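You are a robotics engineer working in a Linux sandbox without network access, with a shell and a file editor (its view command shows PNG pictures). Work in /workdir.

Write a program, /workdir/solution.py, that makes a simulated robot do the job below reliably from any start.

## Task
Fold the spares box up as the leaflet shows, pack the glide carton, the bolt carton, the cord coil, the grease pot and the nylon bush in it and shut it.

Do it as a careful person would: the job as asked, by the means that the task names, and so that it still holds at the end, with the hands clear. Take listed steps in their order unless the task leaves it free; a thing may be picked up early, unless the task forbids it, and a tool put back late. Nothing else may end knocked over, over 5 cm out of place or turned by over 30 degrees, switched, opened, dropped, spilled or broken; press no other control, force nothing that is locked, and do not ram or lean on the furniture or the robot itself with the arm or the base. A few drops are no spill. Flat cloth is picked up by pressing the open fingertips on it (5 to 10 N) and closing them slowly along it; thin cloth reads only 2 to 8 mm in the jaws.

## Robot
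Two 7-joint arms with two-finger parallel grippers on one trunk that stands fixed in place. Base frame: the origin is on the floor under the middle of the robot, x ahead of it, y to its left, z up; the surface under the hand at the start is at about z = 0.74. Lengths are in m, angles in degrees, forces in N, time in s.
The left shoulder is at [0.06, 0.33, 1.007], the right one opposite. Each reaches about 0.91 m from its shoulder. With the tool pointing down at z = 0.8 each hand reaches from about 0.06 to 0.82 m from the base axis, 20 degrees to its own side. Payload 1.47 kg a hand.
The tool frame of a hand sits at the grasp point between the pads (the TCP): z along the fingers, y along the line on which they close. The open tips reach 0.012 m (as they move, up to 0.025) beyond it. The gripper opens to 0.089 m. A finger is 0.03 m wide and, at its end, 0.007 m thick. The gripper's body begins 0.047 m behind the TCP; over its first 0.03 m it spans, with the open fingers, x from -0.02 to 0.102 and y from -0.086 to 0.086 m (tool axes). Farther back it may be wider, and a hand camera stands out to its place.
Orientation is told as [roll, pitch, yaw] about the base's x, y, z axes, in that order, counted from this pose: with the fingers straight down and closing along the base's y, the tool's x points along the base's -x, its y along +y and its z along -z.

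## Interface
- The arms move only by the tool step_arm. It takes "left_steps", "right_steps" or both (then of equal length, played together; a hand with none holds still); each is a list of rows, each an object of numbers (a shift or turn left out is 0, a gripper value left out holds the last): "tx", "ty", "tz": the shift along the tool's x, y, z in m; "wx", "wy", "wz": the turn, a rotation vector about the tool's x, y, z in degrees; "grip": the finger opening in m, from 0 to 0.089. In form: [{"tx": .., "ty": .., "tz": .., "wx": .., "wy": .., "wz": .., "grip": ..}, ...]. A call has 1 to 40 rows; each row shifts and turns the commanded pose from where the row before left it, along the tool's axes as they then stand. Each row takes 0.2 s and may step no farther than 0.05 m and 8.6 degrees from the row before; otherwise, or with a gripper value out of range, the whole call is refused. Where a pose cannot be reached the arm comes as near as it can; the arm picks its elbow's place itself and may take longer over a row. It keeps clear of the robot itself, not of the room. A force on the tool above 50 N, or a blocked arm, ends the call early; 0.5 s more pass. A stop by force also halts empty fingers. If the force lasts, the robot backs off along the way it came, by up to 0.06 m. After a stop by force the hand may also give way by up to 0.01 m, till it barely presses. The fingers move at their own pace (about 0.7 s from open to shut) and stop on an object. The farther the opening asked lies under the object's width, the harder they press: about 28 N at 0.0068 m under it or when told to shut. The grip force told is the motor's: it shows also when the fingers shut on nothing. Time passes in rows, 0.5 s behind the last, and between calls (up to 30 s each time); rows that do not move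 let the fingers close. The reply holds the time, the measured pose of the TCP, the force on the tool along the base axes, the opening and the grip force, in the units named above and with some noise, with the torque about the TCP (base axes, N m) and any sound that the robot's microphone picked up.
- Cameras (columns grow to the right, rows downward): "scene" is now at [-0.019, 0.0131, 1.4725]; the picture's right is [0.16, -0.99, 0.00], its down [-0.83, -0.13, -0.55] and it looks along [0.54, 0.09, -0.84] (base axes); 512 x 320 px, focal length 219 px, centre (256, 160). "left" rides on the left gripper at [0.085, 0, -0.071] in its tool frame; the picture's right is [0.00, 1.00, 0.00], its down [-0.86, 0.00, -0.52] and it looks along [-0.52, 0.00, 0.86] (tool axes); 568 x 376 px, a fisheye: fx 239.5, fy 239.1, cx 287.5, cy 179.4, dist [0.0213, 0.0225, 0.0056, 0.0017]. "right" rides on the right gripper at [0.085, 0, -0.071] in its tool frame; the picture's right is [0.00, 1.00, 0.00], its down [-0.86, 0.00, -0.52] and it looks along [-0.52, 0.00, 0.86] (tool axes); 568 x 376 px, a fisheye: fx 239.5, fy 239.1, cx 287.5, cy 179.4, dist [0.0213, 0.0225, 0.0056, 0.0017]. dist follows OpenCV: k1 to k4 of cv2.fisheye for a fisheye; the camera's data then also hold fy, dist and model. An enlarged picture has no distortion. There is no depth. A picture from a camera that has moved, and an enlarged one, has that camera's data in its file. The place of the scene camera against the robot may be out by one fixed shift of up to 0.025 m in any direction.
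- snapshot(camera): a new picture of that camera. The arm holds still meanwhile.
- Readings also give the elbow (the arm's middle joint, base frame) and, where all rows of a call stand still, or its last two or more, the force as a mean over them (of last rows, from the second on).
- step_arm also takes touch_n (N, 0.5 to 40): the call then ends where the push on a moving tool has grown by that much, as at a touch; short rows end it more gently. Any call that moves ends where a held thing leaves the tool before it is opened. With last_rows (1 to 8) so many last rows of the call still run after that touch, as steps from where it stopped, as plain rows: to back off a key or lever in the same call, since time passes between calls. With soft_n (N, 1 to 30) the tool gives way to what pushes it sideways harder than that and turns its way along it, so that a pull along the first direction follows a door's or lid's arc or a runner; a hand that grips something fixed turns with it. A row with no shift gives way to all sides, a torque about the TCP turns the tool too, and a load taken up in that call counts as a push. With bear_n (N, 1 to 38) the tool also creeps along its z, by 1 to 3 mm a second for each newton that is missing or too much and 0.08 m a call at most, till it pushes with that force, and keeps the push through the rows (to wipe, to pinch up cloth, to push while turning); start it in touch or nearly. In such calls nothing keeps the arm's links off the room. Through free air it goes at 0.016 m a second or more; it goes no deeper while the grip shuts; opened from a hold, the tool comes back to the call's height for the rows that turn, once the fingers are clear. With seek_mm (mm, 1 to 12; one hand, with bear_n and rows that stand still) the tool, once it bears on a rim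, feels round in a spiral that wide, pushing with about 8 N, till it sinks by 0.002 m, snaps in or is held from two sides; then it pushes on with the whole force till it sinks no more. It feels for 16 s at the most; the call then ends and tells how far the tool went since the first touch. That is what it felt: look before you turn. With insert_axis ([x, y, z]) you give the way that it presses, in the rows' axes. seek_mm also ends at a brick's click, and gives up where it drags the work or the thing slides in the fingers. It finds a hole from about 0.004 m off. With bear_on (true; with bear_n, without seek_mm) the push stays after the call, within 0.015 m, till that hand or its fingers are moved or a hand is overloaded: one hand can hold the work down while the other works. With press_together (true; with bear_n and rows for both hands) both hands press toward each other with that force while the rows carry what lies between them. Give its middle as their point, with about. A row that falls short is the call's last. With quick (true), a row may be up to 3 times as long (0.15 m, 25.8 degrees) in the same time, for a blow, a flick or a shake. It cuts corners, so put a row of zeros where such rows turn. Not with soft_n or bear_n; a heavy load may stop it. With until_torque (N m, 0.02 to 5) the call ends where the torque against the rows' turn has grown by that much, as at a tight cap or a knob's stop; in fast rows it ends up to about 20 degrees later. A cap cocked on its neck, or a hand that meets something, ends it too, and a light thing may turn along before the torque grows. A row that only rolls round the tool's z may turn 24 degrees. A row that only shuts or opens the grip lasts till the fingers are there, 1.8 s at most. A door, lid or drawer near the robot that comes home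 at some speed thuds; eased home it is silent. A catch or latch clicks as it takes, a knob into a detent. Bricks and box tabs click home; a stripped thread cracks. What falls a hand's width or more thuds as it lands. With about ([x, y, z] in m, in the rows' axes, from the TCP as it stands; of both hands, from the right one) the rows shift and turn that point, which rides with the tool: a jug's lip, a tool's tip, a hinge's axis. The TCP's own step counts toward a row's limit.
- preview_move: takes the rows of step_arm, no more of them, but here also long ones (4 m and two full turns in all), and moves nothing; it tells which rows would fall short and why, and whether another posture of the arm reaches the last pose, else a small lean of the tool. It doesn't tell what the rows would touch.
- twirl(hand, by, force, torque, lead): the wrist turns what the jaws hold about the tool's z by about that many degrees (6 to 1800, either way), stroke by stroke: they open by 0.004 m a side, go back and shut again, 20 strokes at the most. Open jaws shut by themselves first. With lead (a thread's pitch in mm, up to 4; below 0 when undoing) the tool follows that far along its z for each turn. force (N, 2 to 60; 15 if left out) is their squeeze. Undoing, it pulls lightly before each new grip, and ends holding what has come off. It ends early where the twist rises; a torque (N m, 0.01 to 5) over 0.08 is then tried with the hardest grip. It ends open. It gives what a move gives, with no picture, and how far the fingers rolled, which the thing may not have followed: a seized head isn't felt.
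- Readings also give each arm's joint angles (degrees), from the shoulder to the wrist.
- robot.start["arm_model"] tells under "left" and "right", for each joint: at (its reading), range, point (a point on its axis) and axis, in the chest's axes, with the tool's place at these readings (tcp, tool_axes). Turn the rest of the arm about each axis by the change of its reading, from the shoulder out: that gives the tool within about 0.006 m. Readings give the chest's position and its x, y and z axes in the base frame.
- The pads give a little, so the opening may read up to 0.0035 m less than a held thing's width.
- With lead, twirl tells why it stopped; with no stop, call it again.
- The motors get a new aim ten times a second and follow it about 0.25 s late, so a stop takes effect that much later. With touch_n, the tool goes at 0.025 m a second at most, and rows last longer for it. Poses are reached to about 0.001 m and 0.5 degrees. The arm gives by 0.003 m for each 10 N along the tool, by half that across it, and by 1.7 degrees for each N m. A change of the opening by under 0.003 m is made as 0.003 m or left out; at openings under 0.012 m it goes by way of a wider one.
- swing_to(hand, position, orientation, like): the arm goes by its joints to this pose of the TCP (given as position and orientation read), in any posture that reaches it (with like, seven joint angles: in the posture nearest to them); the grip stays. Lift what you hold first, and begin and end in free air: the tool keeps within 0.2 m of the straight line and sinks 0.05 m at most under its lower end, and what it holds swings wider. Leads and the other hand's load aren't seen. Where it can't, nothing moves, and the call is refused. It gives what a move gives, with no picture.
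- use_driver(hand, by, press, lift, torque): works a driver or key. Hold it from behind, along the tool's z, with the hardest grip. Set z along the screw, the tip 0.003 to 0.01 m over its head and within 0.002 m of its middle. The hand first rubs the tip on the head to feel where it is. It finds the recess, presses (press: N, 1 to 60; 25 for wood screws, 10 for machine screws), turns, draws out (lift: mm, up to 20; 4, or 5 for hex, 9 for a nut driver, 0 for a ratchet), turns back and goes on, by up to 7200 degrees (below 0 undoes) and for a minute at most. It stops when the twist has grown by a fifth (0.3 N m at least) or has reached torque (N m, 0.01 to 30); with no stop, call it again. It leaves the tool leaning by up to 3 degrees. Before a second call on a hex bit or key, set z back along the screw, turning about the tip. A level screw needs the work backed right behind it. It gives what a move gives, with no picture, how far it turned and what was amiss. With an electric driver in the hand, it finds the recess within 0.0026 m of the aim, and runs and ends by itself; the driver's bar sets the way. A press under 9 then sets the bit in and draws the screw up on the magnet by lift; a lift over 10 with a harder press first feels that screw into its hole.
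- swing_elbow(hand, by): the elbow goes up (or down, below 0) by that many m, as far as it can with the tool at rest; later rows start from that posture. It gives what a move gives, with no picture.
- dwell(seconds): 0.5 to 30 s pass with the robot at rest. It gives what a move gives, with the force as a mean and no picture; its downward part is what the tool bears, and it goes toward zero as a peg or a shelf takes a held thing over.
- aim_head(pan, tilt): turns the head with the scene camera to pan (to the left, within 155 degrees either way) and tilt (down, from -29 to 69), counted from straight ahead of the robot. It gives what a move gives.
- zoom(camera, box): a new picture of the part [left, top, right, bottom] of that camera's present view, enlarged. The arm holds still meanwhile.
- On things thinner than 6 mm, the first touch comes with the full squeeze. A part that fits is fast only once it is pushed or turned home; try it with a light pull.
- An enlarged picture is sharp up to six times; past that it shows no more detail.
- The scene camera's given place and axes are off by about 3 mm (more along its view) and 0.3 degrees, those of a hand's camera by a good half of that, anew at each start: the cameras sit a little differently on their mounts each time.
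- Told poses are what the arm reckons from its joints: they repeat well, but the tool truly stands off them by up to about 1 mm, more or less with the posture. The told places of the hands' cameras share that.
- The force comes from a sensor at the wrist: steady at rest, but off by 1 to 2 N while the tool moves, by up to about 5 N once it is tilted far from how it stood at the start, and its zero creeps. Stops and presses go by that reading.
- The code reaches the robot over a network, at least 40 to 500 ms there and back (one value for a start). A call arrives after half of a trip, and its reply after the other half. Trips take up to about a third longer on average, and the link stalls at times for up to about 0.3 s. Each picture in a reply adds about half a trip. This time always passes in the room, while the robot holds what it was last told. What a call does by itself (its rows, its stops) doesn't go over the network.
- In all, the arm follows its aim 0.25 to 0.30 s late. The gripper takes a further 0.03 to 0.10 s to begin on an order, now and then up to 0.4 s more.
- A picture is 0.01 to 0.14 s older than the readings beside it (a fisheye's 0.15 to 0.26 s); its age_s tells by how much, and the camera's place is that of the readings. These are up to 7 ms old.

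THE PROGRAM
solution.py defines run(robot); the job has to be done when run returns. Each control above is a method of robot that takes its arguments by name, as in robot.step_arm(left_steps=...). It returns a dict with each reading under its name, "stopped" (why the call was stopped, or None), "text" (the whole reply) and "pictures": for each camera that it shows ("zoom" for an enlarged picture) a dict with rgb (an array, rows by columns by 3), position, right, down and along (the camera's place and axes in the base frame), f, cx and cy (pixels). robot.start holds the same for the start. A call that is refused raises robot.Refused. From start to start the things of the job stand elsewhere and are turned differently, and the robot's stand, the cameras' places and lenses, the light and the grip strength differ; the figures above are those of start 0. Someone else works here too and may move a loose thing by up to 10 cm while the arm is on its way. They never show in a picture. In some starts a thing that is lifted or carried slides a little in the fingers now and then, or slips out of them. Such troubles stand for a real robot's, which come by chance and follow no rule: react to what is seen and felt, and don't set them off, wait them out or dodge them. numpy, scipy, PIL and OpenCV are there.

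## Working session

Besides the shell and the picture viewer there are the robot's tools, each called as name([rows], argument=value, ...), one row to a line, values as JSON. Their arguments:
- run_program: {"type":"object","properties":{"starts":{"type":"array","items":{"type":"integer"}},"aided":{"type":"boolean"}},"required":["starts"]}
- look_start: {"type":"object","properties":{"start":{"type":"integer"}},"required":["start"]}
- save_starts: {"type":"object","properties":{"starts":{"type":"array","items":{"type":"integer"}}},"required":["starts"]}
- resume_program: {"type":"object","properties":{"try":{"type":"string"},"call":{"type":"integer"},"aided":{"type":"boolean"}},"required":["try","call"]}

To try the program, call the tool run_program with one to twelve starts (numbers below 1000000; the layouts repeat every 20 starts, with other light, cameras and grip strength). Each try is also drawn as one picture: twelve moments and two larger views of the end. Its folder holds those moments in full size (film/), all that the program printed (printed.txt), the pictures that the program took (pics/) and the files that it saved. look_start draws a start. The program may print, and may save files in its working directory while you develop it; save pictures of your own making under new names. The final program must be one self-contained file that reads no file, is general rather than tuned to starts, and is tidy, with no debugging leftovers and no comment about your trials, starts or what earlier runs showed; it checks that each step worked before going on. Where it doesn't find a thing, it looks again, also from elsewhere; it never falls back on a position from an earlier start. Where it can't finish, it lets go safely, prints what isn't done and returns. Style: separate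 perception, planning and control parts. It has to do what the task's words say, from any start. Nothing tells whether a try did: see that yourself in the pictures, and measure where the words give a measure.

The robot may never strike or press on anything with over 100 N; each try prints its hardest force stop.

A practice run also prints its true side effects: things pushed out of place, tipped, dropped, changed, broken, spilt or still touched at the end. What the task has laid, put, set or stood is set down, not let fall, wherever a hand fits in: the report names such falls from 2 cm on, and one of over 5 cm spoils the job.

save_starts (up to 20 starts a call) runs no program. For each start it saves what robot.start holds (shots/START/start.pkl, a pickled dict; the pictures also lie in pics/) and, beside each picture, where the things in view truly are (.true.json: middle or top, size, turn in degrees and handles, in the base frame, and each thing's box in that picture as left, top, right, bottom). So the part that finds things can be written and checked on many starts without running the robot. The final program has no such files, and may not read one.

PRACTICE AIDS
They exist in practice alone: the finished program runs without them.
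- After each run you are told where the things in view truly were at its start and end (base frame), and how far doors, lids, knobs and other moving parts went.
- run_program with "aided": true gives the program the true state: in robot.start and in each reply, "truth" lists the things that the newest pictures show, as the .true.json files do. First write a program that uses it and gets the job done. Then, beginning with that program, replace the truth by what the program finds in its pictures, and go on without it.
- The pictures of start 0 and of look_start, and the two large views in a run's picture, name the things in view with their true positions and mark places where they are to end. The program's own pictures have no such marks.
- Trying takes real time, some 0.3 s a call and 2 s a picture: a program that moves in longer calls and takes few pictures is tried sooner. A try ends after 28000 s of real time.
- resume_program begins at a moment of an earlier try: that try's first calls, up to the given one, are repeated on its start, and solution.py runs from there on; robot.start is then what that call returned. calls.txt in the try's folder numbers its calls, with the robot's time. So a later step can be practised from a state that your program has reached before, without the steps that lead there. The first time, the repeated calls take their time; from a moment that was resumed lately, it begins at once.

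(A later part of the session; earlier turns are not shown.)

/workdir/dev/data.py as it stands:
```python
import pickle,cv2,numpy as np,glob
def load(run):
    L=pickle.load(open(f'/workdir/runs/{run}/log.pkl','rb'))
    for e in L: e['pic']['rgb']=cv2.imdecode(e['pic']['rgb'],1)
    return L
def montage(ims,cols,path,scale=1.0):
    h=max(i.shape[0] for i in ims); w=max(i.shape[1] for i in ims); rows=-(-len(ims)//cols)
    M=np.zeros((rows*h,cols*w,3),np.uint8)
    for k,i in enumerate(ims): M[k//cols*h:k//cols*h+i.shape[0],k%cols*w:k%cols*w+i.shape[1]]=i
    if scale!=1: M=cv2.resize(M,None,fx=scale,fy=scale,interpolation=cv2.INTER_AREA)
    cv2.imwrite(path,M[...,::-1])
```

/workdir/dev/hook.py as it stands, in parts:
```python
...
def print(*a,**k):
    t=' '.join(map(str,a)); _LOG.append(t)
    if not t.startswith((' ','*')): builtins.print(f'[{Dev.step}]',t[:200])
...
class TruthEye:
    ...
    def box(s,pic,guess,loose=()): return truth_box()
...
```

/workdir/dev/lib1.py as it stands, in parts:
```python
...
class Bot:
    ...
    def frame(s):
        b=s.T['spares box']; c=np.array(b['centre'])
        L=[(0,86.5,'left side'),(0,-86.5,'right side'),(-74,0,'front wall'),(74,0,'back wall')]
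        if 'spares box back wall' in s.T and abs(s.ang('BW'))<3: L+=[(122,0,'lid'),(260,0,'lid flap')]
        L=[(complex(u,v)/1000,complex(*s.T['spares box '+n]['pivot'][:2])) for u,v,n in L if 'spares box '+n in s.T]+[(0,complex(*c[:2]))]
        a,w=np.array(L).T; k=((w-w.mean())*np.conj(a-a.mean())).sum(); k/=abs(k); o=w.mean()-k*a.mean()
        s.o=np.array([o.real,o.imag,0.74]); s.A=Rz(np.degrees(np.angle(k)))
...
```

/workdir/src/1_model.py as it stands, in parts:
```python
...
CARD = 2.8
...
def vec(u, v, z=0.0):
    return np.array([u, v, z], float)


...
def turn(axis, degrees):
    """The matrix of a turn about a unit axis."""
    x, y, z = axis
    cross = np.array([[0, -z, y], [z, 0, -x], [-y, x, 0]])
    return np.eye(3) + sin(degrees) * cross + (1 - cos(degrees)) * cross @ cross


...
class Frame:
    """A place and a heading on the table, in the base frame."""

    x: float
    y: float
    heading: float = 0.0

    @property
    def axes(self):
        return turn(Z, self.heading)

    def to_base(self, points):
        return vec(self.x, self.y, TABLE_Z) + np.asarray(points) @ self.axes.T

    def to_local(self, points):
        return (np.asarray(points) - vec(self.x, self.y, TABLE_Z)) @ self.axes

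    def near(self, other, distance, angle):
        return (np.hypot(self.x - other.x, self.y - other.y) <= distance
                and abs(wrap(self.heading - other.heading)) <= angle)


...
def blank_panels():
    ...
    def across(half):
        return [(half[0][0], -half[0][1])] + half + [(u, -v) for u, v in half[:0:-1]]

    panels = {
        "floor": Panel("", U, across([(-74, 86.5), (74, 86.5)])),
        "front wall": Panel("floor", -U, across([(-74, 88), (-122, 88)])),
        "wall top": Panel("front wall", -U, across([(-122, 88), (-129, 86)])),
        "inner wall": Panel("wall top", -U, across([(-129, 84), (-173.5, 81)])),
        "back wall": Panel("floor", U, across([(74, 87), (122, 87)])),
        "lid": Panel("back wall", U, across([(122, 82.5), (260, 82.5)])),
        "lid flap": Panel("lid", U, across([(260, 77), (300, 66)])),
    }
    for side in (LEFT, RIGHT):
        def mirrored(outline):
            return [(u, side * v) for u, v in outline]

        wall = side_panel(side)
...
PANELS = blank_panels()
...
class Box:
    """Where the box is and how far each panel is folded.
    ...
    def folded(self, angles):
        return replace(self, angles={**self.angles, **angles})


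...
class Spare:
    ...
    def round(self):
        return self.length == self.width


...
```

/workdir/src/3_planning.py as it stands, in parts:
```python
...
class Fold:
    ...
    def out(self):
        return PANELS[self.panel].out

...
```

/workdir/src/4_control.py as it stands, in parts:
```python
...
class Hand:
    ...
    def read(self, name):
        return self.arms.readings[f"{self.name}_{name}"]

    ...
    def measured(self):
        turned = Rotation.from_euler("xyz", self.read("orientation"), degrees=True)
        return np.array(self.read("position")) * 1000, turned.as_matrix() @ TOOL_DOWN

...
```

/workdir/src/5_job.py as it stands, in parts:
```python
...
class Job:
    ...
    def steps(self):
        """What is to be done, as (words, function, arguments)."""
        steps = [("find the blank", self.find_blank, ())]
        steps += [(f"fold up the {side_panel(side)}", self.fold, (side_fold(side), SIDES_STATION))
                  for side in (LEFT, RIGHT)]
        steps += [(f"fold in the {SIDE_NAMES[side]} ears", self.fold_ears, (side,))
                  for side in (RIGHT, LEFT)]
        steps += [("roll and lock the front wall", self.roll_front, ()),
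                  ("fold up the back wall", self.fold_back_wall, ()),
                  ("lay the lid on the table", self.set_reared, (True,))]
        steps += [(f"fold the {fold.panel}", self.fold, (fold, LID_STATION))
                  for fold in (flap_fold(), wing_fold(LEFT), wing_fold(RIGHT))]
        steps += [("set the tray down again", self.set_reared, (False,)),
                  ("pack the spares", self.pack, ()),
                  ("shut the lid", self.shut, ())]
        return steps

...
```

View /tmp/v.png

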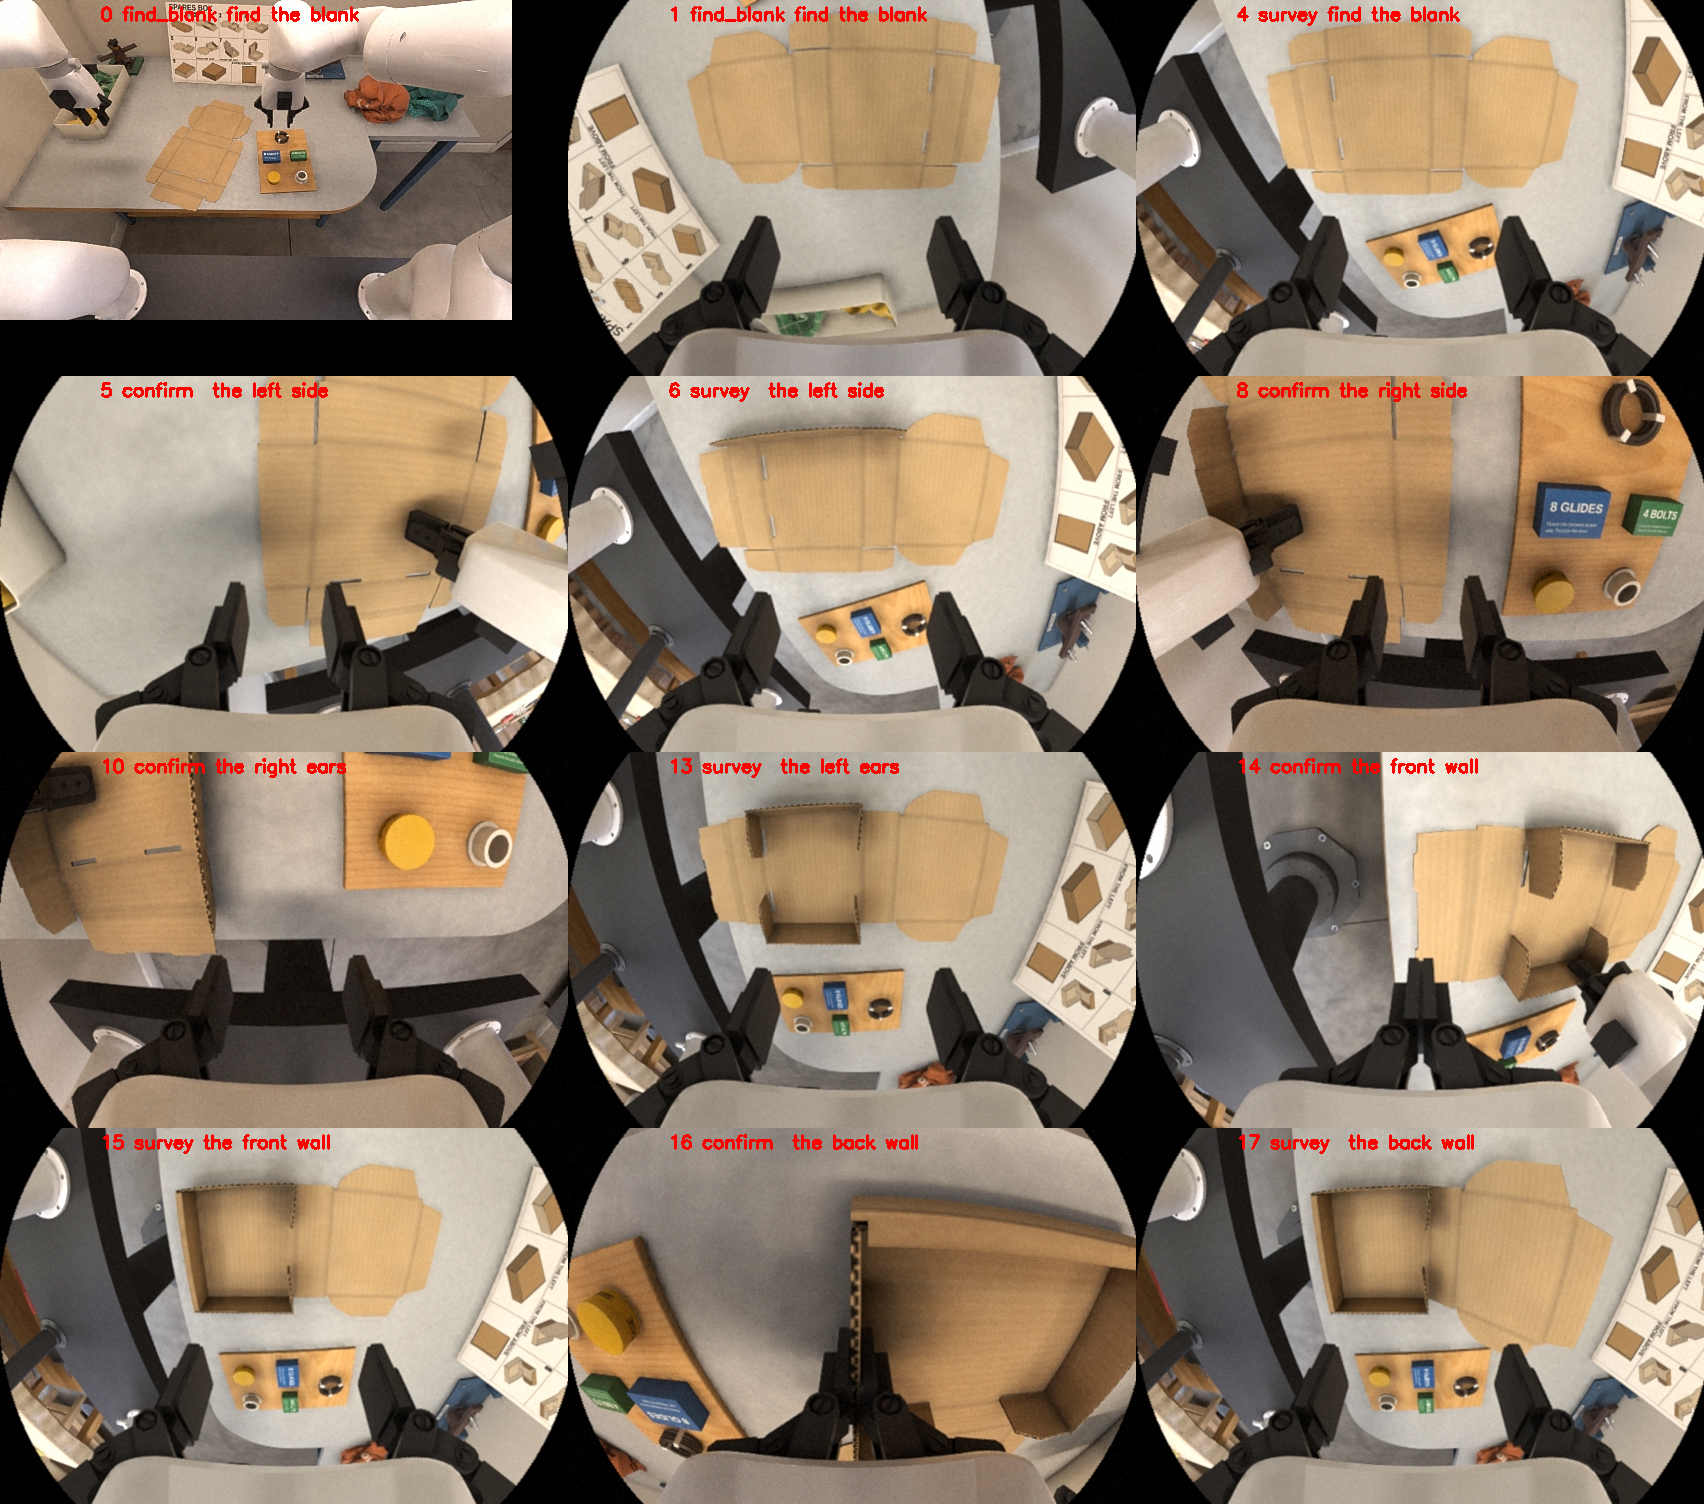

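```bash
cd /workdir; cat > src/2_perception.py <<'E'
# ======================================================================================
# Perception
# ======================================================================================

PANEL_NAMES = list(PANELS)


class View:
    """A picture and its camera. `mount` corrects the camera's place and turn (6 values)."""

    def __init__(self, picture, mount=(0,) * 6):
        self.picture = picture
        self.fisheye = picture.get("model") == "fisheye"
        axes = np.column_stack([picture[axis] for axis in ("right", "down", "along")])
        self.position = np.array(picture["position"]) * 1000 + axes @ mount[:3]
        self.axes = axes @ Rotation.from_rotvec(mount[3:], degrees=True).as_matrix()
        self.centre = np.array([picture["cx"], picture["cy"]])
        self.focal = np.array([picture["f"], picture.get("fy", picture["f"])])

    def project(self, points):
        rays = (points - self.position) @ self.axes
        if not self.fisheye:
            return self.centre + self.focal * rays[..., :2] / np.maximum(rays[..., 2:], 1)
        off_axis = np.maximum(np.linalg.norm(rays[..., :2], axis=-1, keepdims=True), 1e-9)
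        angle = np.minimum(np.arctan2(off_axis, rays[..., 2:]), 1.5)
        bent = angle * np.polyval([*self.picture["dist"][::-1], 1], angle ** 2)
        return self.centre + self.focal * rays[..., :2] * bent / off_axis

    def shows(self, pixels):
        """Which pixels are in the picture, clear of a fisheye's rim and its own gripper."""
        height, width = self.picture["rgb"].shape[:2]
        inside = np.all((pixels > 2) & (pixels < (width - 3, height - 3)), axis=-1)
        if self.fisheye:
            inside &= np.linalg.norm((pixels - self.centre) / self.focal, axis=-1) < 1.1
            inside &= pixels[..., 1] < 0.84 * height
        return inside

    def colours(self, pixels):
        """The colours at a two-dimensional array of pixels."""
        return cv2.remap(self.picture["rgb"].astype(np.float32), pixels.astype(np.float32),
                         None, cv2.INTER_LINEAR, borderMode=cv2.BORDER_REPLICATE)

    def profiles(self, pixels, normals, offsets):
        """The colours along a short line across each edge point."""
        return self.colours(pixels[:, None] + normals[:, None] * offsets[:, None])


def warmth(colours):
    """High on brown card and low on the grey table, in light and in shade."""
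    return np.log((colours[..., 0] + 8) / (colours[..., 2] + 8))


def edge_points(spacing=4):
    """Points along every panel's outline: panel index, place on the flat blank, direction."""
    owners, points, directions = [], [], []
    for index, panel in enumerate(PANELS.values()):
        corners = np.array([vec(u, v, CARD / 2) for u, v in panel.outline])
        for start, end in zip(corners, np.roll(corners, -1, axis=0)):
            length = np.linalg.norm(end - start)
            count = max(1, round(length / spacing))
            owners += [index] * count
            points += [start + (end - start) * (k + 0.5) / count for k in range(count)]
            directions += [(end - start) / length] * count
    return np.array(owners), np.array(points), np.array(directions)


EDGE_OWNERS, EDGE_POINTS, EDGE_DIRECTIONS = edge_points()


def place(box, owners, points):
    """Where points of the flat blank are in the base frame, once it is folded like box."""
    def hinged(name, angle):
        panel, motion = PANELS[name], np.eye(4)
        motion[:3, :3] = turn(panel.axis, angle)
        motion[:3, 3] = panel.hinge - motion[:3, :3] @ panel.hinge
        return motion

    motions = {"": hinged("back wall", -box.angles["back wall"] * box.reared)}
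    for name, panel in PANELS.items():
        motions[name] = motions[panel.parent] @ hinged(name, box.angles[name])
    motion = np.array([motions[name] for name in PANELS])[owners]
    return box.frame.to_base(np.einsum("nij,nj->ni", motion[:, :3, :3], points) + motion[:, :3, 3])


def projected_edges(view, box):
    """Each edge point's pixel on the card's two faces, and the edge's normal there."""
    under, over, ahead, middle = (
        view.project(place(box, EDGE_OWNERS, EDGE_POINTS + shift))
        for shift in (-CARD / 2 * Z, CARD / 2 * Z, EDGE_DIRECTIONS, 0))
    along = ahead - middle
    along /= np.maximum(np.linalg.norm(along, axis=1, keepdims=True), 1e-9)
    return under, over, along[:, ::-1] * (1, -1)


def covered(view, under, over):
    """A function that tells which pixels the box covers."""
    scale = 2
    mask = np.zeros(np.array(view.picture["rgb"].shape[:2]) * scale, np.uint8)
    for index in range(len(PANELS)):
        own = EDGE_OWNERS == index
        for share in np.linspace(0, 1, 5):
            outline = (under[own] + share * (over[own] - under[own])).clip(-2000, 2000)
            cv2.fillPoly(mask, [np.round(outline * scale * 8).astype(np.int32)], 1, shift=3)
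    return lambda pixels: ndimage.map_coordinates(
        mask, [pixels[..., 1] * scale, pixels[..., 0] * scale], order=0) > 0


def silhouette(view, box):
    """The edge points that should be seen against the table.

    Gives their panels, their places on the flat blank, their pixels and outward normals.
    """
    under, over, normals = projected_edges(view, box)
    covers = covered(view, under, over)
    found = []
    for outward in (normals, -normals):
        upper = np.sum((over - under) * outward, axis=1, keepdims=True) > 0
        pixels = np.where(upper, over, under)
        points = EDGE_POINTS + np.where(upper, 1, -1) * CARD / 2 * Z
        free = view.shows(pixels) & view.shows(pixels + 4 * outward)
        for distance in (1.2, 3, 5):
            free &= ~covers(pixels + distance * outward)
        found.append((EDGE_OWNERS[free], points[free], pixels[free], outward[free]))
    return [np.concatenate(part) for part in zip(*found)]


def card_edges(view, pixels, normals, reach):
    """How far out along each normal card ends and table begins; NaN where it does not."""
    if not len(pixels):
        return np.zeros(0)
    offsets = np.arange(-reach - 3, reach + 3.1, 0.5)
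    colours = view.profiles(pixels, normals, offsets)
    blue, warm = colours[..., 2], ndimage.uniform_filter1d(warmth(colours), 3)
    rise = ndimage.gaussian_filter1d(blue, 1.2, order=1)[:, 6:-6]
    table = ((warm[:, :-12] - warm[:, 12:] > 0.25) & (blue[:, 12:] > 1.2 * blue[:, :-12]))
    best = np.argmax(rise * table / (1 + (offsets[6:-6] / reach) ** 2), axis=1)
    rows = np.arange(len(best))
    before, peak, after = (rise[rows, np.clip(best + k, 0, rise.shape[1] - 1)] for k in (-1, 0, 1))
    nudge = np.clip((after - before) / np.maximum(4 * peak - 2 * (before + after), 1e-3), -1, 1)
    return np.where(table[rows, best] & (peak > 0.03 * blue[rows, best + 12]),
                    offsets[6:-6][best] + nudge / 2, np.nan)


def agreement(view, box):
    """The share of the box's expected outline that the picture bears out."""
    _, _, pixels, normals = silhouette(view, box)
    return np.sum(np.abs(card_edges(view, pixels, normals, 3)) < 1.5) / max(len(pixels), 60)


def fit_box(pictures, box, mount, place_spread, mount_spread=0.0, angle_spread=0.0):
    """Move the model until its outline lies on the card's edges in all the pictures.

    The spreads tell how far the box's place (mm), the camera's mount (mm) and the folded
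    panels (degrees) may be from what is given. Gives the box and the mount.
    """
    def unpack(values):
        return (replace(box, frame=Frame(*values[:3]), angles=dict(zip(PANELS, values[9:]))),
                values[3:9])

    def pixels_at(values, picture, owners, points):
        trial, trial_mount = unpack(values)
        return View(picture, trial_mount).project(place(trial, owners, points))

    prior = np.array([box.frame.x, box.frame.y, box.frame.heading, *mount, *box.angles.values()])
    spread = np.array([place_spread, place_spread, place_spread / 3,
                       *[mount_spread] * 3, *[mount_spread / 10] * 3,
                       *[angle_spread * (angle != 0) for angle in box.angles.values()]])
    free, values = np.flatnonzero(spread), prior.copy()
    for reach in (12, 8, 5, 3, 2, 2):
        slopes, misses = [], []
        for picture in pictures:
            trial, trial_mount = unpack(values)
            view = View(picture, trial_mount)
            owners, points, pixels, normals = silhouette(view, trial)
            miss = card_edges(view, pixels, normals, reach)
            seen = np.isfinite(miss)
            moved = [pixels_at(values + 0.01 * np.eye(len(values))[k], picture, owners, points)
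                     for k in free]
            slopes.append((np.sum((np.array(moved) - pixels) * normals, axis=2).T / 0.01)[seen])
            misses.append(miss[seen])
        slope, miss = np.concatenate(slopes), np.concatenate(misses)
        stiffness, step = np.diag(spread[free] ** -2.0), np.zeros(len(free))
        for _ in range(8):
            weight = 0.5 / (1 + ((miss - slope @ step) / (0.3 * reach)) ** 2) ** 2
            step = np.linalg.solve(slope.T * weight @ slope + stiffness,
                                   slope.T * weight @ miss + stiffness @ (prior - values)[free])
        values[free] += step
    return unpack(values)


def lineage(name):
    """A panel's index and those of all the panels that hang on it."""
    return [PANEL_NAMES.index(name)] + [index for child, panel in PANELS.items()
                                        if panel.parent == name for index in lineage(child)]


def scan_angle(view, box, name, lowest=0, highest=110):
    """The angle at which a panel's edges lie on the sharpest lines of the picture."""
    panel = PANELS[name]
    moves = np.isin(EDGE_OWNERS, lineage(name))
    if box.reared and name == "back wall":
        moves = ~moves
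    moves &= np.abs((EDGE_POINTS - panel.hinge) @ panel.out) > 15
    angles, scores = np.arange(lowest, highest + 1.0), []
    for angle in angles:
        under, over, normals = projected_edges(view, box.folded({name: angle}))
        use = moves & view.shows(over) & view.shows(under)
        score = 0.0
        for pixels in (under, over):
            if use.any():
                colours = np.log(view.profiles(pixels[use], normals[use], np.array([-.7, .7])) + 8)
                score += np.minimum(np.abs(colours[:, 1] - colours[:, 0]).max(axis=1), 0.4).sum()
        scores.append(score)
    return angles[np.argmax(ndimage.gaussian_filter1d(scores, 1))]


def search_box(view, box, turns):
    """The place, of those on the table, where the box's shape best covers brown card."""
    cell, half = 4, 110
    cells = np.stack(np.meshgrid(*[np.arange(-2 * half, 2 * half + 1)] * 2), axis=-1)
    pixels = view.project(Frame(box.frame.x, box.frame.y).to_base(
        np.dstack([cells * cell, np.zeros(cells.shape[:2])])))
    shown, warm = view.shows(pixels), warmth(view.colours(pixels))
    grey = np.percentile(warm[shown & (np.linalg.norm(cells, axis=-1) < half)], 25)
    brown = (np.clip((warm - grey - 0.35) / 0.15, -1, 1) * shown).astype(np.float32)
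    best = (-np.inf, box)
    for heading in box.frame.heading + np.asarray(turns):
        trial = replace(box, frame=replace(box.frame, heading=heading))
        shape = covered(view, *projected_edges(view, trial)[:2])(pixels[half:-half, half:-half])
        stencil = 2.0 * shape - ndimage.binary_dilation(shape, iterations=6)
        scores = cv2.matchTemplate(brown, stencil.astype(np.float32), cv2.TM_CCORR)
        _, score, _, spot = cv2.minMaxLoc(scores)
        if score > best[0]:
            x, y = (np.array(spot) - half) * cell
            best = (score, replace(box, frame=Frame(box.frame.x + x, box.frame.y + y, heading)))
    return best[1]


E
python3 - <<'E'
p='/workdir/src/1_model.py'; s=open(p).read()
s=s.replace('''    @property
    def hinge(self):
        return vec(*self.outline[0], CARD / 2)
''','''    @property
    def hinge(self):
        return vec(*self.outline[0], CARD / 2)

    @property
    def axis(self):
        return vec(self.out[1], -self.out[0])
''')
open(p,'w').write(s)
E
cat > dev/pv.py <<'E'
import sys; sys.path.insert(0,'/workdir/dev')
from data import *
import time
exec(open('/workdir/src/1_model.py').read()+open('/workdir/src/2_perception.py').read()+open('/workdir/src/3_planning.py').read())
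np.set_printoptions(precision=2,suppress=True,linewidth=200)
SHORT={'left side':'LS','right side':'RS','left front ear':'LFE','right front ear':'RFE','left back ear':'LBE','right back ear':'RBE','front wall':'FW','wall top':'WT','inner wall':'IW','back wall':'BW','lid':'LID','left lid wing':'LW','right lid wing':'RW','lid flap':'FL'}
def mk(d): return Box(Frame(d['x'],d['y'],d['heading']),{k:(v if abs(v)>2 else 0.0) for k,v in d['angles'].items()},d['reared'])
def err(b,t): return np.array([b.frame.x-t.frame.x,b.frame.y-t.frame.y,b.frame.heading-t.frame.heading])
def overlay(view,box,k=2,all=False):
    im=cv2.resize(view.picture['rgb'],None,fx=k,fy=k,interpolation=cv2.INTER_CUBIC)
    if all:
        for p in projected_edges(view,box)[1]: cv2.circle(im,tuple(np.round((p+.5)*k-.5).astype(int).tolist()),1,(0,0,255),-1)
    _,_,px,n=silhouette(view,box); m=card_edges(view,px,n,3)
    for p,d in zip(px,m): cv2.circle(im,tuple(np.round((p+.5)*k-.5).astype(int).tolist()),1,(0,255,0) if abs(d)<1.5 else (255,0,0),-1)
    return im
E
cat > dev/t1.py <<'E'
exec(open('/workdir/dev/pv.py').read())
for s in (0,4,7,9,12,18):
    L=load(f'044_start{s}'); t=mk(L[4]['box'])
    t0=time.time(); b=search_box(View(L[0]['pic']),Box(Frame(460,180)),range(-180,180,5)); t1=time.time()
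    b1=search_box(View(L[1]['pic']),b,range(-10,11,5))
    b2,m=fit_box([e['pic'] for e in L[1:4]],b1,np.zeros(6),20,2.0); t2=time.time()
    print(s,'coarse',err(b,t),err(b1,t),'fine',err(b2,t),'mount',m,'agree',[round(agreement(View(e['pic'],m),b2),2) for e in L[1:5]],round(t1-t0,1),round(t2-t1,1))
    print('    uncal',*[err(fit_box([e['pic']],b1,np.zeros(6),20)[0],t) for e in L[1:5]])
    print('    cal  ',*[err(fit_box([e['pic']],b1,m,20)[0],t) for e in L[1:5]])
E
python3 dev/t1.py
```

```text
0 coarse [-14.63  -1.27  -1.47] [ 1.37 -1.27 -1.47] fine [-1.16 -0.28 -0.21] mount [ 0.9   1.13 -0.11 -0.17  0.05  0.01] agree [np.float64(0.83), np.float64(0.76), np.float64(0.83), np.float64(0.82)] 0.6 0.2
    uncal [ 0.78 -2.55  0.07] [ 0.89  2.29 -0.62] [-3.2   0.99 -0.41] [-3.15  1.83 -0.09]
    cal   [-1.22 -0.53 -0.09] [-1.27 -0.15 -0.26] [-0.95 -0.26 -0.31] [-0.68  0.64 -0.18]
4 coarse [18.37 16.14 -2.27] [ 2.37  4.14 -2.27] fine [-0.08 -0.46 -0.03] mount [ 1.03 -0.67 -1.33  0.07  0.24  0.13] agree [np.float64(0.9), np.float64(0.91), np.float64(0.92), np.float64(0.92)] 0.6 0.2
    uncal [3.75 0.05 0.13] [-1.82  2.73  0.04] [-3.96 -0.72 -0.05] [-3.64 -1.02  0.04]
    cal   [ 0.31 -0.4   0.05] [-1.22 -0.5  -0.05] [-0.23 -0.24 -0.12] [ 0.04 -0.47 -0.03]
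7 coarse [14.9  -5.75  2.4 ] [ 2.9  -1.75  2.4 ] fine [ 1.23 -0.39 -0.02] mount [-0.2  -0.92 -2.37 -0.14  0.1   0.06] agree [np.float64(0.93), np.float64(0.97), np.float64(0.94), np.float64(0.95)] 0.5 0.2
    uncal [ 1.3  -0.54  0.28] [ 2.03 -1.02 -0.09] [-0.23 -1.06 -0.28] [-1.71 -0.3   0.25]
    cal   [ 1.27 -0.38  0.05] [ 1.35 -0.52 -0.26] [ 1.19 -0.37 -0.13] [ 0.71  0.36 -0.01]
9 coarse [-13.11  -1.6    2.04] [ 2.89 -1.6   2.04] fine [ 0.71 -1.14  0.1 ] mount [ 0.81 -0.56  1.89 -0.09  0.03  0.  ] agree [np.float64(0.86), np.float64(0.83), np.float64(0.88), np.float64(0.85)] 0.6 0.2
    uncal [ 3.62 -0.15  0.04] [ 0.2  -0.31  0.18] [ 0.64 -0.47  0.22] [ 2.28  0.53 -0.21]
    cal   [ 0.84 -1.05 -0.01] [ 0.3  -1.43  0.13] [ 0.73 -1.16  0.23] [ 2.4  -0.25 -0.24]
12 coarse [-6.   16.76  0.66] [-2.    0.76  0.66] fine [-0.1   1.35 -0.27] mount [ 0.71 -1.21  3.04 -0.09 -0.04 -0.05] agree [np.float64(0.84), np.float64(0.76), np.float64(0.83), np.float64(0.84)] 0.6 0.2
    uncal [ 2.65 -0.   -0.07] [ 0.52  0.64 -0.29] [ 2.47  2.   -0.44] [ 2.03  1.83 -0.41]
    cal   [-0.1   1.19 -0.14] [-0.48  1.43 -0.39] [ 0.11  1.37 -0.36] [-0.03  1.31 -0.32]
18 coarse [21.39 -4.65 -1.32] [-2.61 -0.65 -1.32] fine [-0.58 -1.1  -0.23] mount [-1.12  0.58 -0.9  -0.08 -0.02  0.01] agree [np.float64(0.95), np.float64(0.95), np.float64(0.95), np.float64(0.95)] 0.6 0.2
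    uncal [-1.38 -2.32 -0.12] [ 1.17 -1.75 -0.46] [ 0.1  -0.15 -0.2 ] [-0.14 -0.62 -0.2 ]
    cal   [-0.48 -1.02 -0.17] [-0.77 -1.28 -0.18] [-0.59 -1.02 -0.31] [-0.78 -1.51 -0.24]
```

```bash
cd /workdir; cat > dev/t2.py <<'E'
exec(open('/workdir/dev/pv.py').read())
import sys
LOOSE={'fold up the left side':['left side'],'fold up the right side':['right side'],'fold in the right ears':['right front ear','right back ear'],'fold in the left ears':['left front ear','left back ear'],'fold up the back wall':['back wall']}
ims=[]
for s in (0,4,7,9,12,18):
    L=load(f'044_start{s}'); t=mk(L[4]['box'])
    b,m=fit_box([e['pic'] for e in L[1:4]],t,np.zeros(6),20,2.0); print(s)
    for e in L[5:]:
        if e['box'] is None: continue
        t=mk(e['box']); mm=m if e['camera']=='left' else np.zeros(6); v=View(e['pic'],mm); t0=time.time()
        g=replace(t,frame=Frame(t.frame.x+2,t.frame.y-2,t.frame.heading+0.7)); sc=''
        if e['by']=='survey':
            loose=LOOSE.get(e['step'],[])
            g=g.folded({k:0.0 for k in loose})
            g,_=fit_box([e['pic']],g,mm,10,0,0)
            for k in loose: g=g.folded({k:scan_angle(v,g,k)}); sc+=f" scan {SHORT[k]}{g.angles[k]:.0f}/{t.angles[k]:.0f}"
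            b,_=fit_box([e['pic']],g,mm,10,0,4)
        else: b,_=fit_box([e['pic']],g,mm,5,0,1)
        print('  ',e['by'][:4],e['camera'][0],e['step'][-11:],err(b,t),f"ag{agreement(v,b):.2f}",sc,' '.join(f"{SHORT[k]}{b.angles[k]-t.angles[k]:+.0f}" for k in SHORT if abs(b.angles[k]-t.angles[k])>2.5))
        if s==9 and e['by']=='survey' or s==12 and e['by']=='confirm': ims.append(overlay(v,b,1))
montage(ims[-12:],3,'/tmp/v.png')
E
python3 dev/t2.py
```

```text
0
   conf l e left side [-1.75 -0.81 -0.28] ag0.63  
   surv l e left side [-2.36  0.88  0.05] ag0.77  scan LS80/78 
   surv l  right side [-1.19  0.38 -0.28] ag0.83  scan RS1/0 
   conf r  right side [-0.4  -0.62 -0.23] ag0.54  
   surv l  right side [-0.07  0.18 -0.1 ] ag0.84  scan RS74/76 
   conf r  right ears [-1.51 -2.67 -0.83] ag0.55  
   surv l  right ears [-1.13 -0.39 -0.04] ag0.83  scan RFE92/91 scan RBE4/4 
   conf r  right ears [-0.27 -0.06 -0.26] ag0.50  
   surv l  right ears [-1.28  0.39 -0.35] ag0.82  scan RFE91/91 scan RBE4/4 
   conf r  right ears [ 0.18  0.08 -0.25] ag0.50  
   surv l  right ears [-1.33 -0.09 -0.23] ag0.82  scan RFE91/91 scan RBE5/4 
4
   conf l e left side [-1.88  0.49  0.02] ag0.64  
   surv l e left side [ 0.35  0.46 -0.21] ag0.92  scan LS79/78 
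   surv l  right side [-0.94  1.29 -0.28] ag0.85  scan RS0/0 
   conf r  right side [ 4.19 -0.67  0.07] ag0.59  
   surv l  right side [-1.   -0.13 -0.41] ag0.84  scan RS76/77 
   conf r  right ears [3.3  0.91 0.49] ag0.58  
   surv l  right ears [-0.2   0.22 -0.23] ag0.84  scan RFE91/91 scan RBE98/97 
   conf l e left ears [-0.87  0.45 -0.01] ag0.62  
   surv l e left ears [-0.39 -0.86  0.17] ag0.84  scan LFE96/93 scan LBE94/94 LFE+3
   conf l  front wall [ 0.29 -0.78 -0.47] ag0.73  
   surv l  front wall [ 1.04 -0.65 -0.3 ] ag0.99  
   conf r e back wall [-1.85 -0.05 -0.18] ag0.54  
   surv l e back wall [-0.59 -0.98 -0.2 ] ag0.53  scan BW93/43 BW+51
   conf l n the table [ 9.24 -0.34 -0.47] ag0.59  
7
   conf l e left side [ 1.19 -0.11 -0.04] ag0.77  
   surv l e left side [ 1.16  0.36 -0.22] ag0.87  scan LS77/76 
   surv l  right side [0.8  0.51 0.06] ag0.86  scan RS0/0 
   conf r  right side [ 1.54 -0.12 -0.31] ag0.52  
   surv l  right side [ 0.46 -0.06  0.14] ag0.85  scan RS78/78 
   conf r  right ears [ 1.57  0.26 -0.17] ag0.65  
   surv l  right ears [ 0.51  0.78 -0.07] ag0.85  scan RFE95/93 scan RBE97/96 
   conf l e left ears [ 0.7   0.29 -0.18] ag0.74  
   surv l e left ears [ 0.82 -0.34  0.08] ag0.86  scan LFE96/94 scan LBE94/94 
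   conf l  front wall [ 1.65 -1.07 -0.33] ag0.71  
   surv l  front wall [ 0.97 -0.24 -0.13] ag0.98  
   conf r e back wall [-2.87  1.13  0.09] ag0.42  
   surv l e back wall [-1.62 -0.64  0.01] ag0.35  scan BW94/43 BW+50
   conf l n the table [ 1.34  0.16 -0.1 ] ag0.75  
9
   conf l e left side [-1.1  -0.55 -0.2 ] ag0.65  
   surv l e left side [ 0.96 -0.24  0.21] ag0.87  scan LS78/78 
   surv l  right side [ 1.35  0.05 -0.39] ag0.84  scan RS0/0 
   conf r  right side [-4.15  1.92  0.03] ag0.47  
   surv l  right side [-0.38 -0.41  0.04] ag0.82  scan RS79/78 
   conf r  right ears [-3.49  3.31  0.26] ag0.63  
   surv l  right ears [ 1.74  0.5  -0.15] ag0.86  scan RFE94/94 scan RBE101/99 
   conf l e left ears [-1.02  0.59 -0.21] ag0.60  
   surv l e left ears [ 0.33 -1.64 -0.09] ag0.84  scan LFE95/92 scan LBE96/96 LFE+3
   conf l  front wall [ 2.07 -2.62 -0.61] ag0.69  
   surv l  front wall [ 0.29 -1.1   0.03] ag0.98  
   conf r e back wall [-0.36 -3.31  0.28] ag0.22  
   surv l e back wall [-4.52  0.77 -0.09] ag0.47  scan BW93/43 FW+4 BW+48
   conf l n the table [ 0.9  -0.45 -0.4 ] ag0.75  
12
   conf l e left side [-0.1   0.21 -0.55] ag0.55  
   surv l e left side [-0.74  2.12 -0.41] ag0.81  scan LS77/76 
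   surv l  right side [ 0.4   1.59 -0.5 ] ag0.84  scan RS0/0 
   conf r  right side [-2.31  0.87  0.06] ag0.40  
   surv l  right side [ 0.03  1.87 -0.33] ag0.83  scan RS77/77 
   conf r  right ears [-1.62  0.84 -0.14] ag0.45  
   surv l  right ears [ 0.43  2.06 -0.39] ag0.85  scan RFE94/93 scan RBE98/98 
   conf l e left ears [-0.25  0.31 -0.31] ag0.54  
   surv l e left ears [ 0.24  1.81 -0.29] ag0.85  scan LFE97/96 scan LBE97/97 
   conf l  front wall [ 2.01 -0.28 -0.65] ag0.72  
   surv l  front wall [-3.07  1.79 -0.08] ag0.86  RS+3 FW+4
   conf r e back wall [1.4  0.65 0.27] ag0.28  
   surv l e back wall [-4.77  1.73 -0.08] ag0.47  scan BW94/43 RS+3 FW+5 BW+49
   conf l n the table [-1.54  1.37 -0.46] ag0.44  
18
   conf l e left side [-1.1  -0.86 -0.29] ag0.75  
   surv l e left side [-0.62 -1.01 -0.31] ag0.92  scan LS76/78 
   surv l  right side [-0.65  0.15 -0.44] ag0.82  scan RS1/0 
   conf r  right side [-0.49  0.76  0.08] ag0.59  
   surv l  right side [-1.1   0.08 -0.42] ag0.81  scan RS78/78 
   conf r  right ears [-0.74  0.84  0.1 ] ag0.67  
   surv l  right ears [-0.65  0.03 -0.18] ag0.83  scan RFE96/95 scan RBE95/95 RFE+3
   conf l e left ears [-0.24 -0.45 -0.16] ag0.58  
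   surv l e left ears [-1.1  -0.6  -0.27] ag0.83  scan LFE97/94 scan LBE96/97 LFE+3
   conf l  front wall [ 1.06 -1.23 -0.36] ag0.70  
   surv l  front wall [-0.26 -0.48 -0.07] ag0.99  
   conf r e back wall [-0.79 -1.18 -0.24] ag0.48  
   surv l e back wall [-1.2  -0.57 -0.12] ag0.55  scan BW94/43 BW+52
   conf l n the table [ 9.03 -0.03 -0.67] ag0.55  
```

```bash
cd /workdir; cat > dev/t3.py <<'E'
exec(open('/workdir/dev/pv.py').read())
ims=[]
for s in (0,4,7,9,12,18):
    L=load(f'044_start{s}')
    print(s,*[err(mk(e['box']),mk(e['guess'])) for e in L[5:] if e['by']=='confirm' and e['box']])
for s,ks in ((12,(14,15,17)),(4,(17,18,19))):
    L=load(f'044_start{s}'); t=mk(L[4]['box'])
    b,m=fit_box([e['pic'] for e in L[1:4]],t,np.zeros(6),20,2.0)
    k0=len(L)-20
    for k in ks:
        e=L[k+k0]; t=mk(e['box'] or e['guess'])
        if k==19: t=replace(t,reared=True).folded({'back wall':38})
        v=View(e['pic'],m); ims.append(overlay(v,t,2,True)[:600,150:950]); print(e['step'],t.angles['back wall'])
montage(ims,2,'/tmp/v.png')
E
python3 dev/t3.py
```

```text
0 [0.57 0.73 0.09] [0.4  0.03 0.01] [0.8  0.03 0.2 ] [ 0.38 -0.11  0.08] [-0.03  0.05 -0.09]
4 [ 0.97  0.94 -0.09] [-0.    0.06 -0.08] [-0.    0.06 -0.08] [0.6  1.06 0.11] [-0.56  0.12  0.15] [-0.37  0.17  0.33] [-0.01  0.17 -0.1 ]
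7 [0.9  1.05 0.03] [ 0.2  -0.18  0.07] [ 0.2  -0.23  0.18] [0.4  0.82 0.26] [-0.1  -0.38  0.26] [-0.7  -1.98  0.1 ] [ 0.01  0.14 -0.01]
9 [0.89 0.8  0.07] [ 0.6   0.06 -0.27] [-0.    0.06 -0.08] [0.4  0.86 0.27] [-0.44  0.12 -0.15] [ 0.13 -0.18 -0.48] [-0.1  -0.27  0.12]
12 [-0.    1.16  0.12] [ 0.2  -0.02 -0.27] [-0.   -0.02 -0.08] [1.   1.03 0.01] [-0.1  -0.63  0.26] [ 0.86 -0.08 -0.25] [-0.15 -0.18  0.07]
18 [0.99 0.55 0.09] [ 0.8   0.06 -0.08] [ 0.2   0.18 -0.26] [1.   1.26 0.07] [ 0.1   0.62 -0.26] [ 0.25  0.02 -0.05] [ 0.13 -0.27  0.12]
roll and lock the front wall 0.0
roll and lock the front wall 0.0
fold up the back wall 43.3
fold up the back wall 43.1
lay the lid on the table 43.1
lay the lid on the table 38
```

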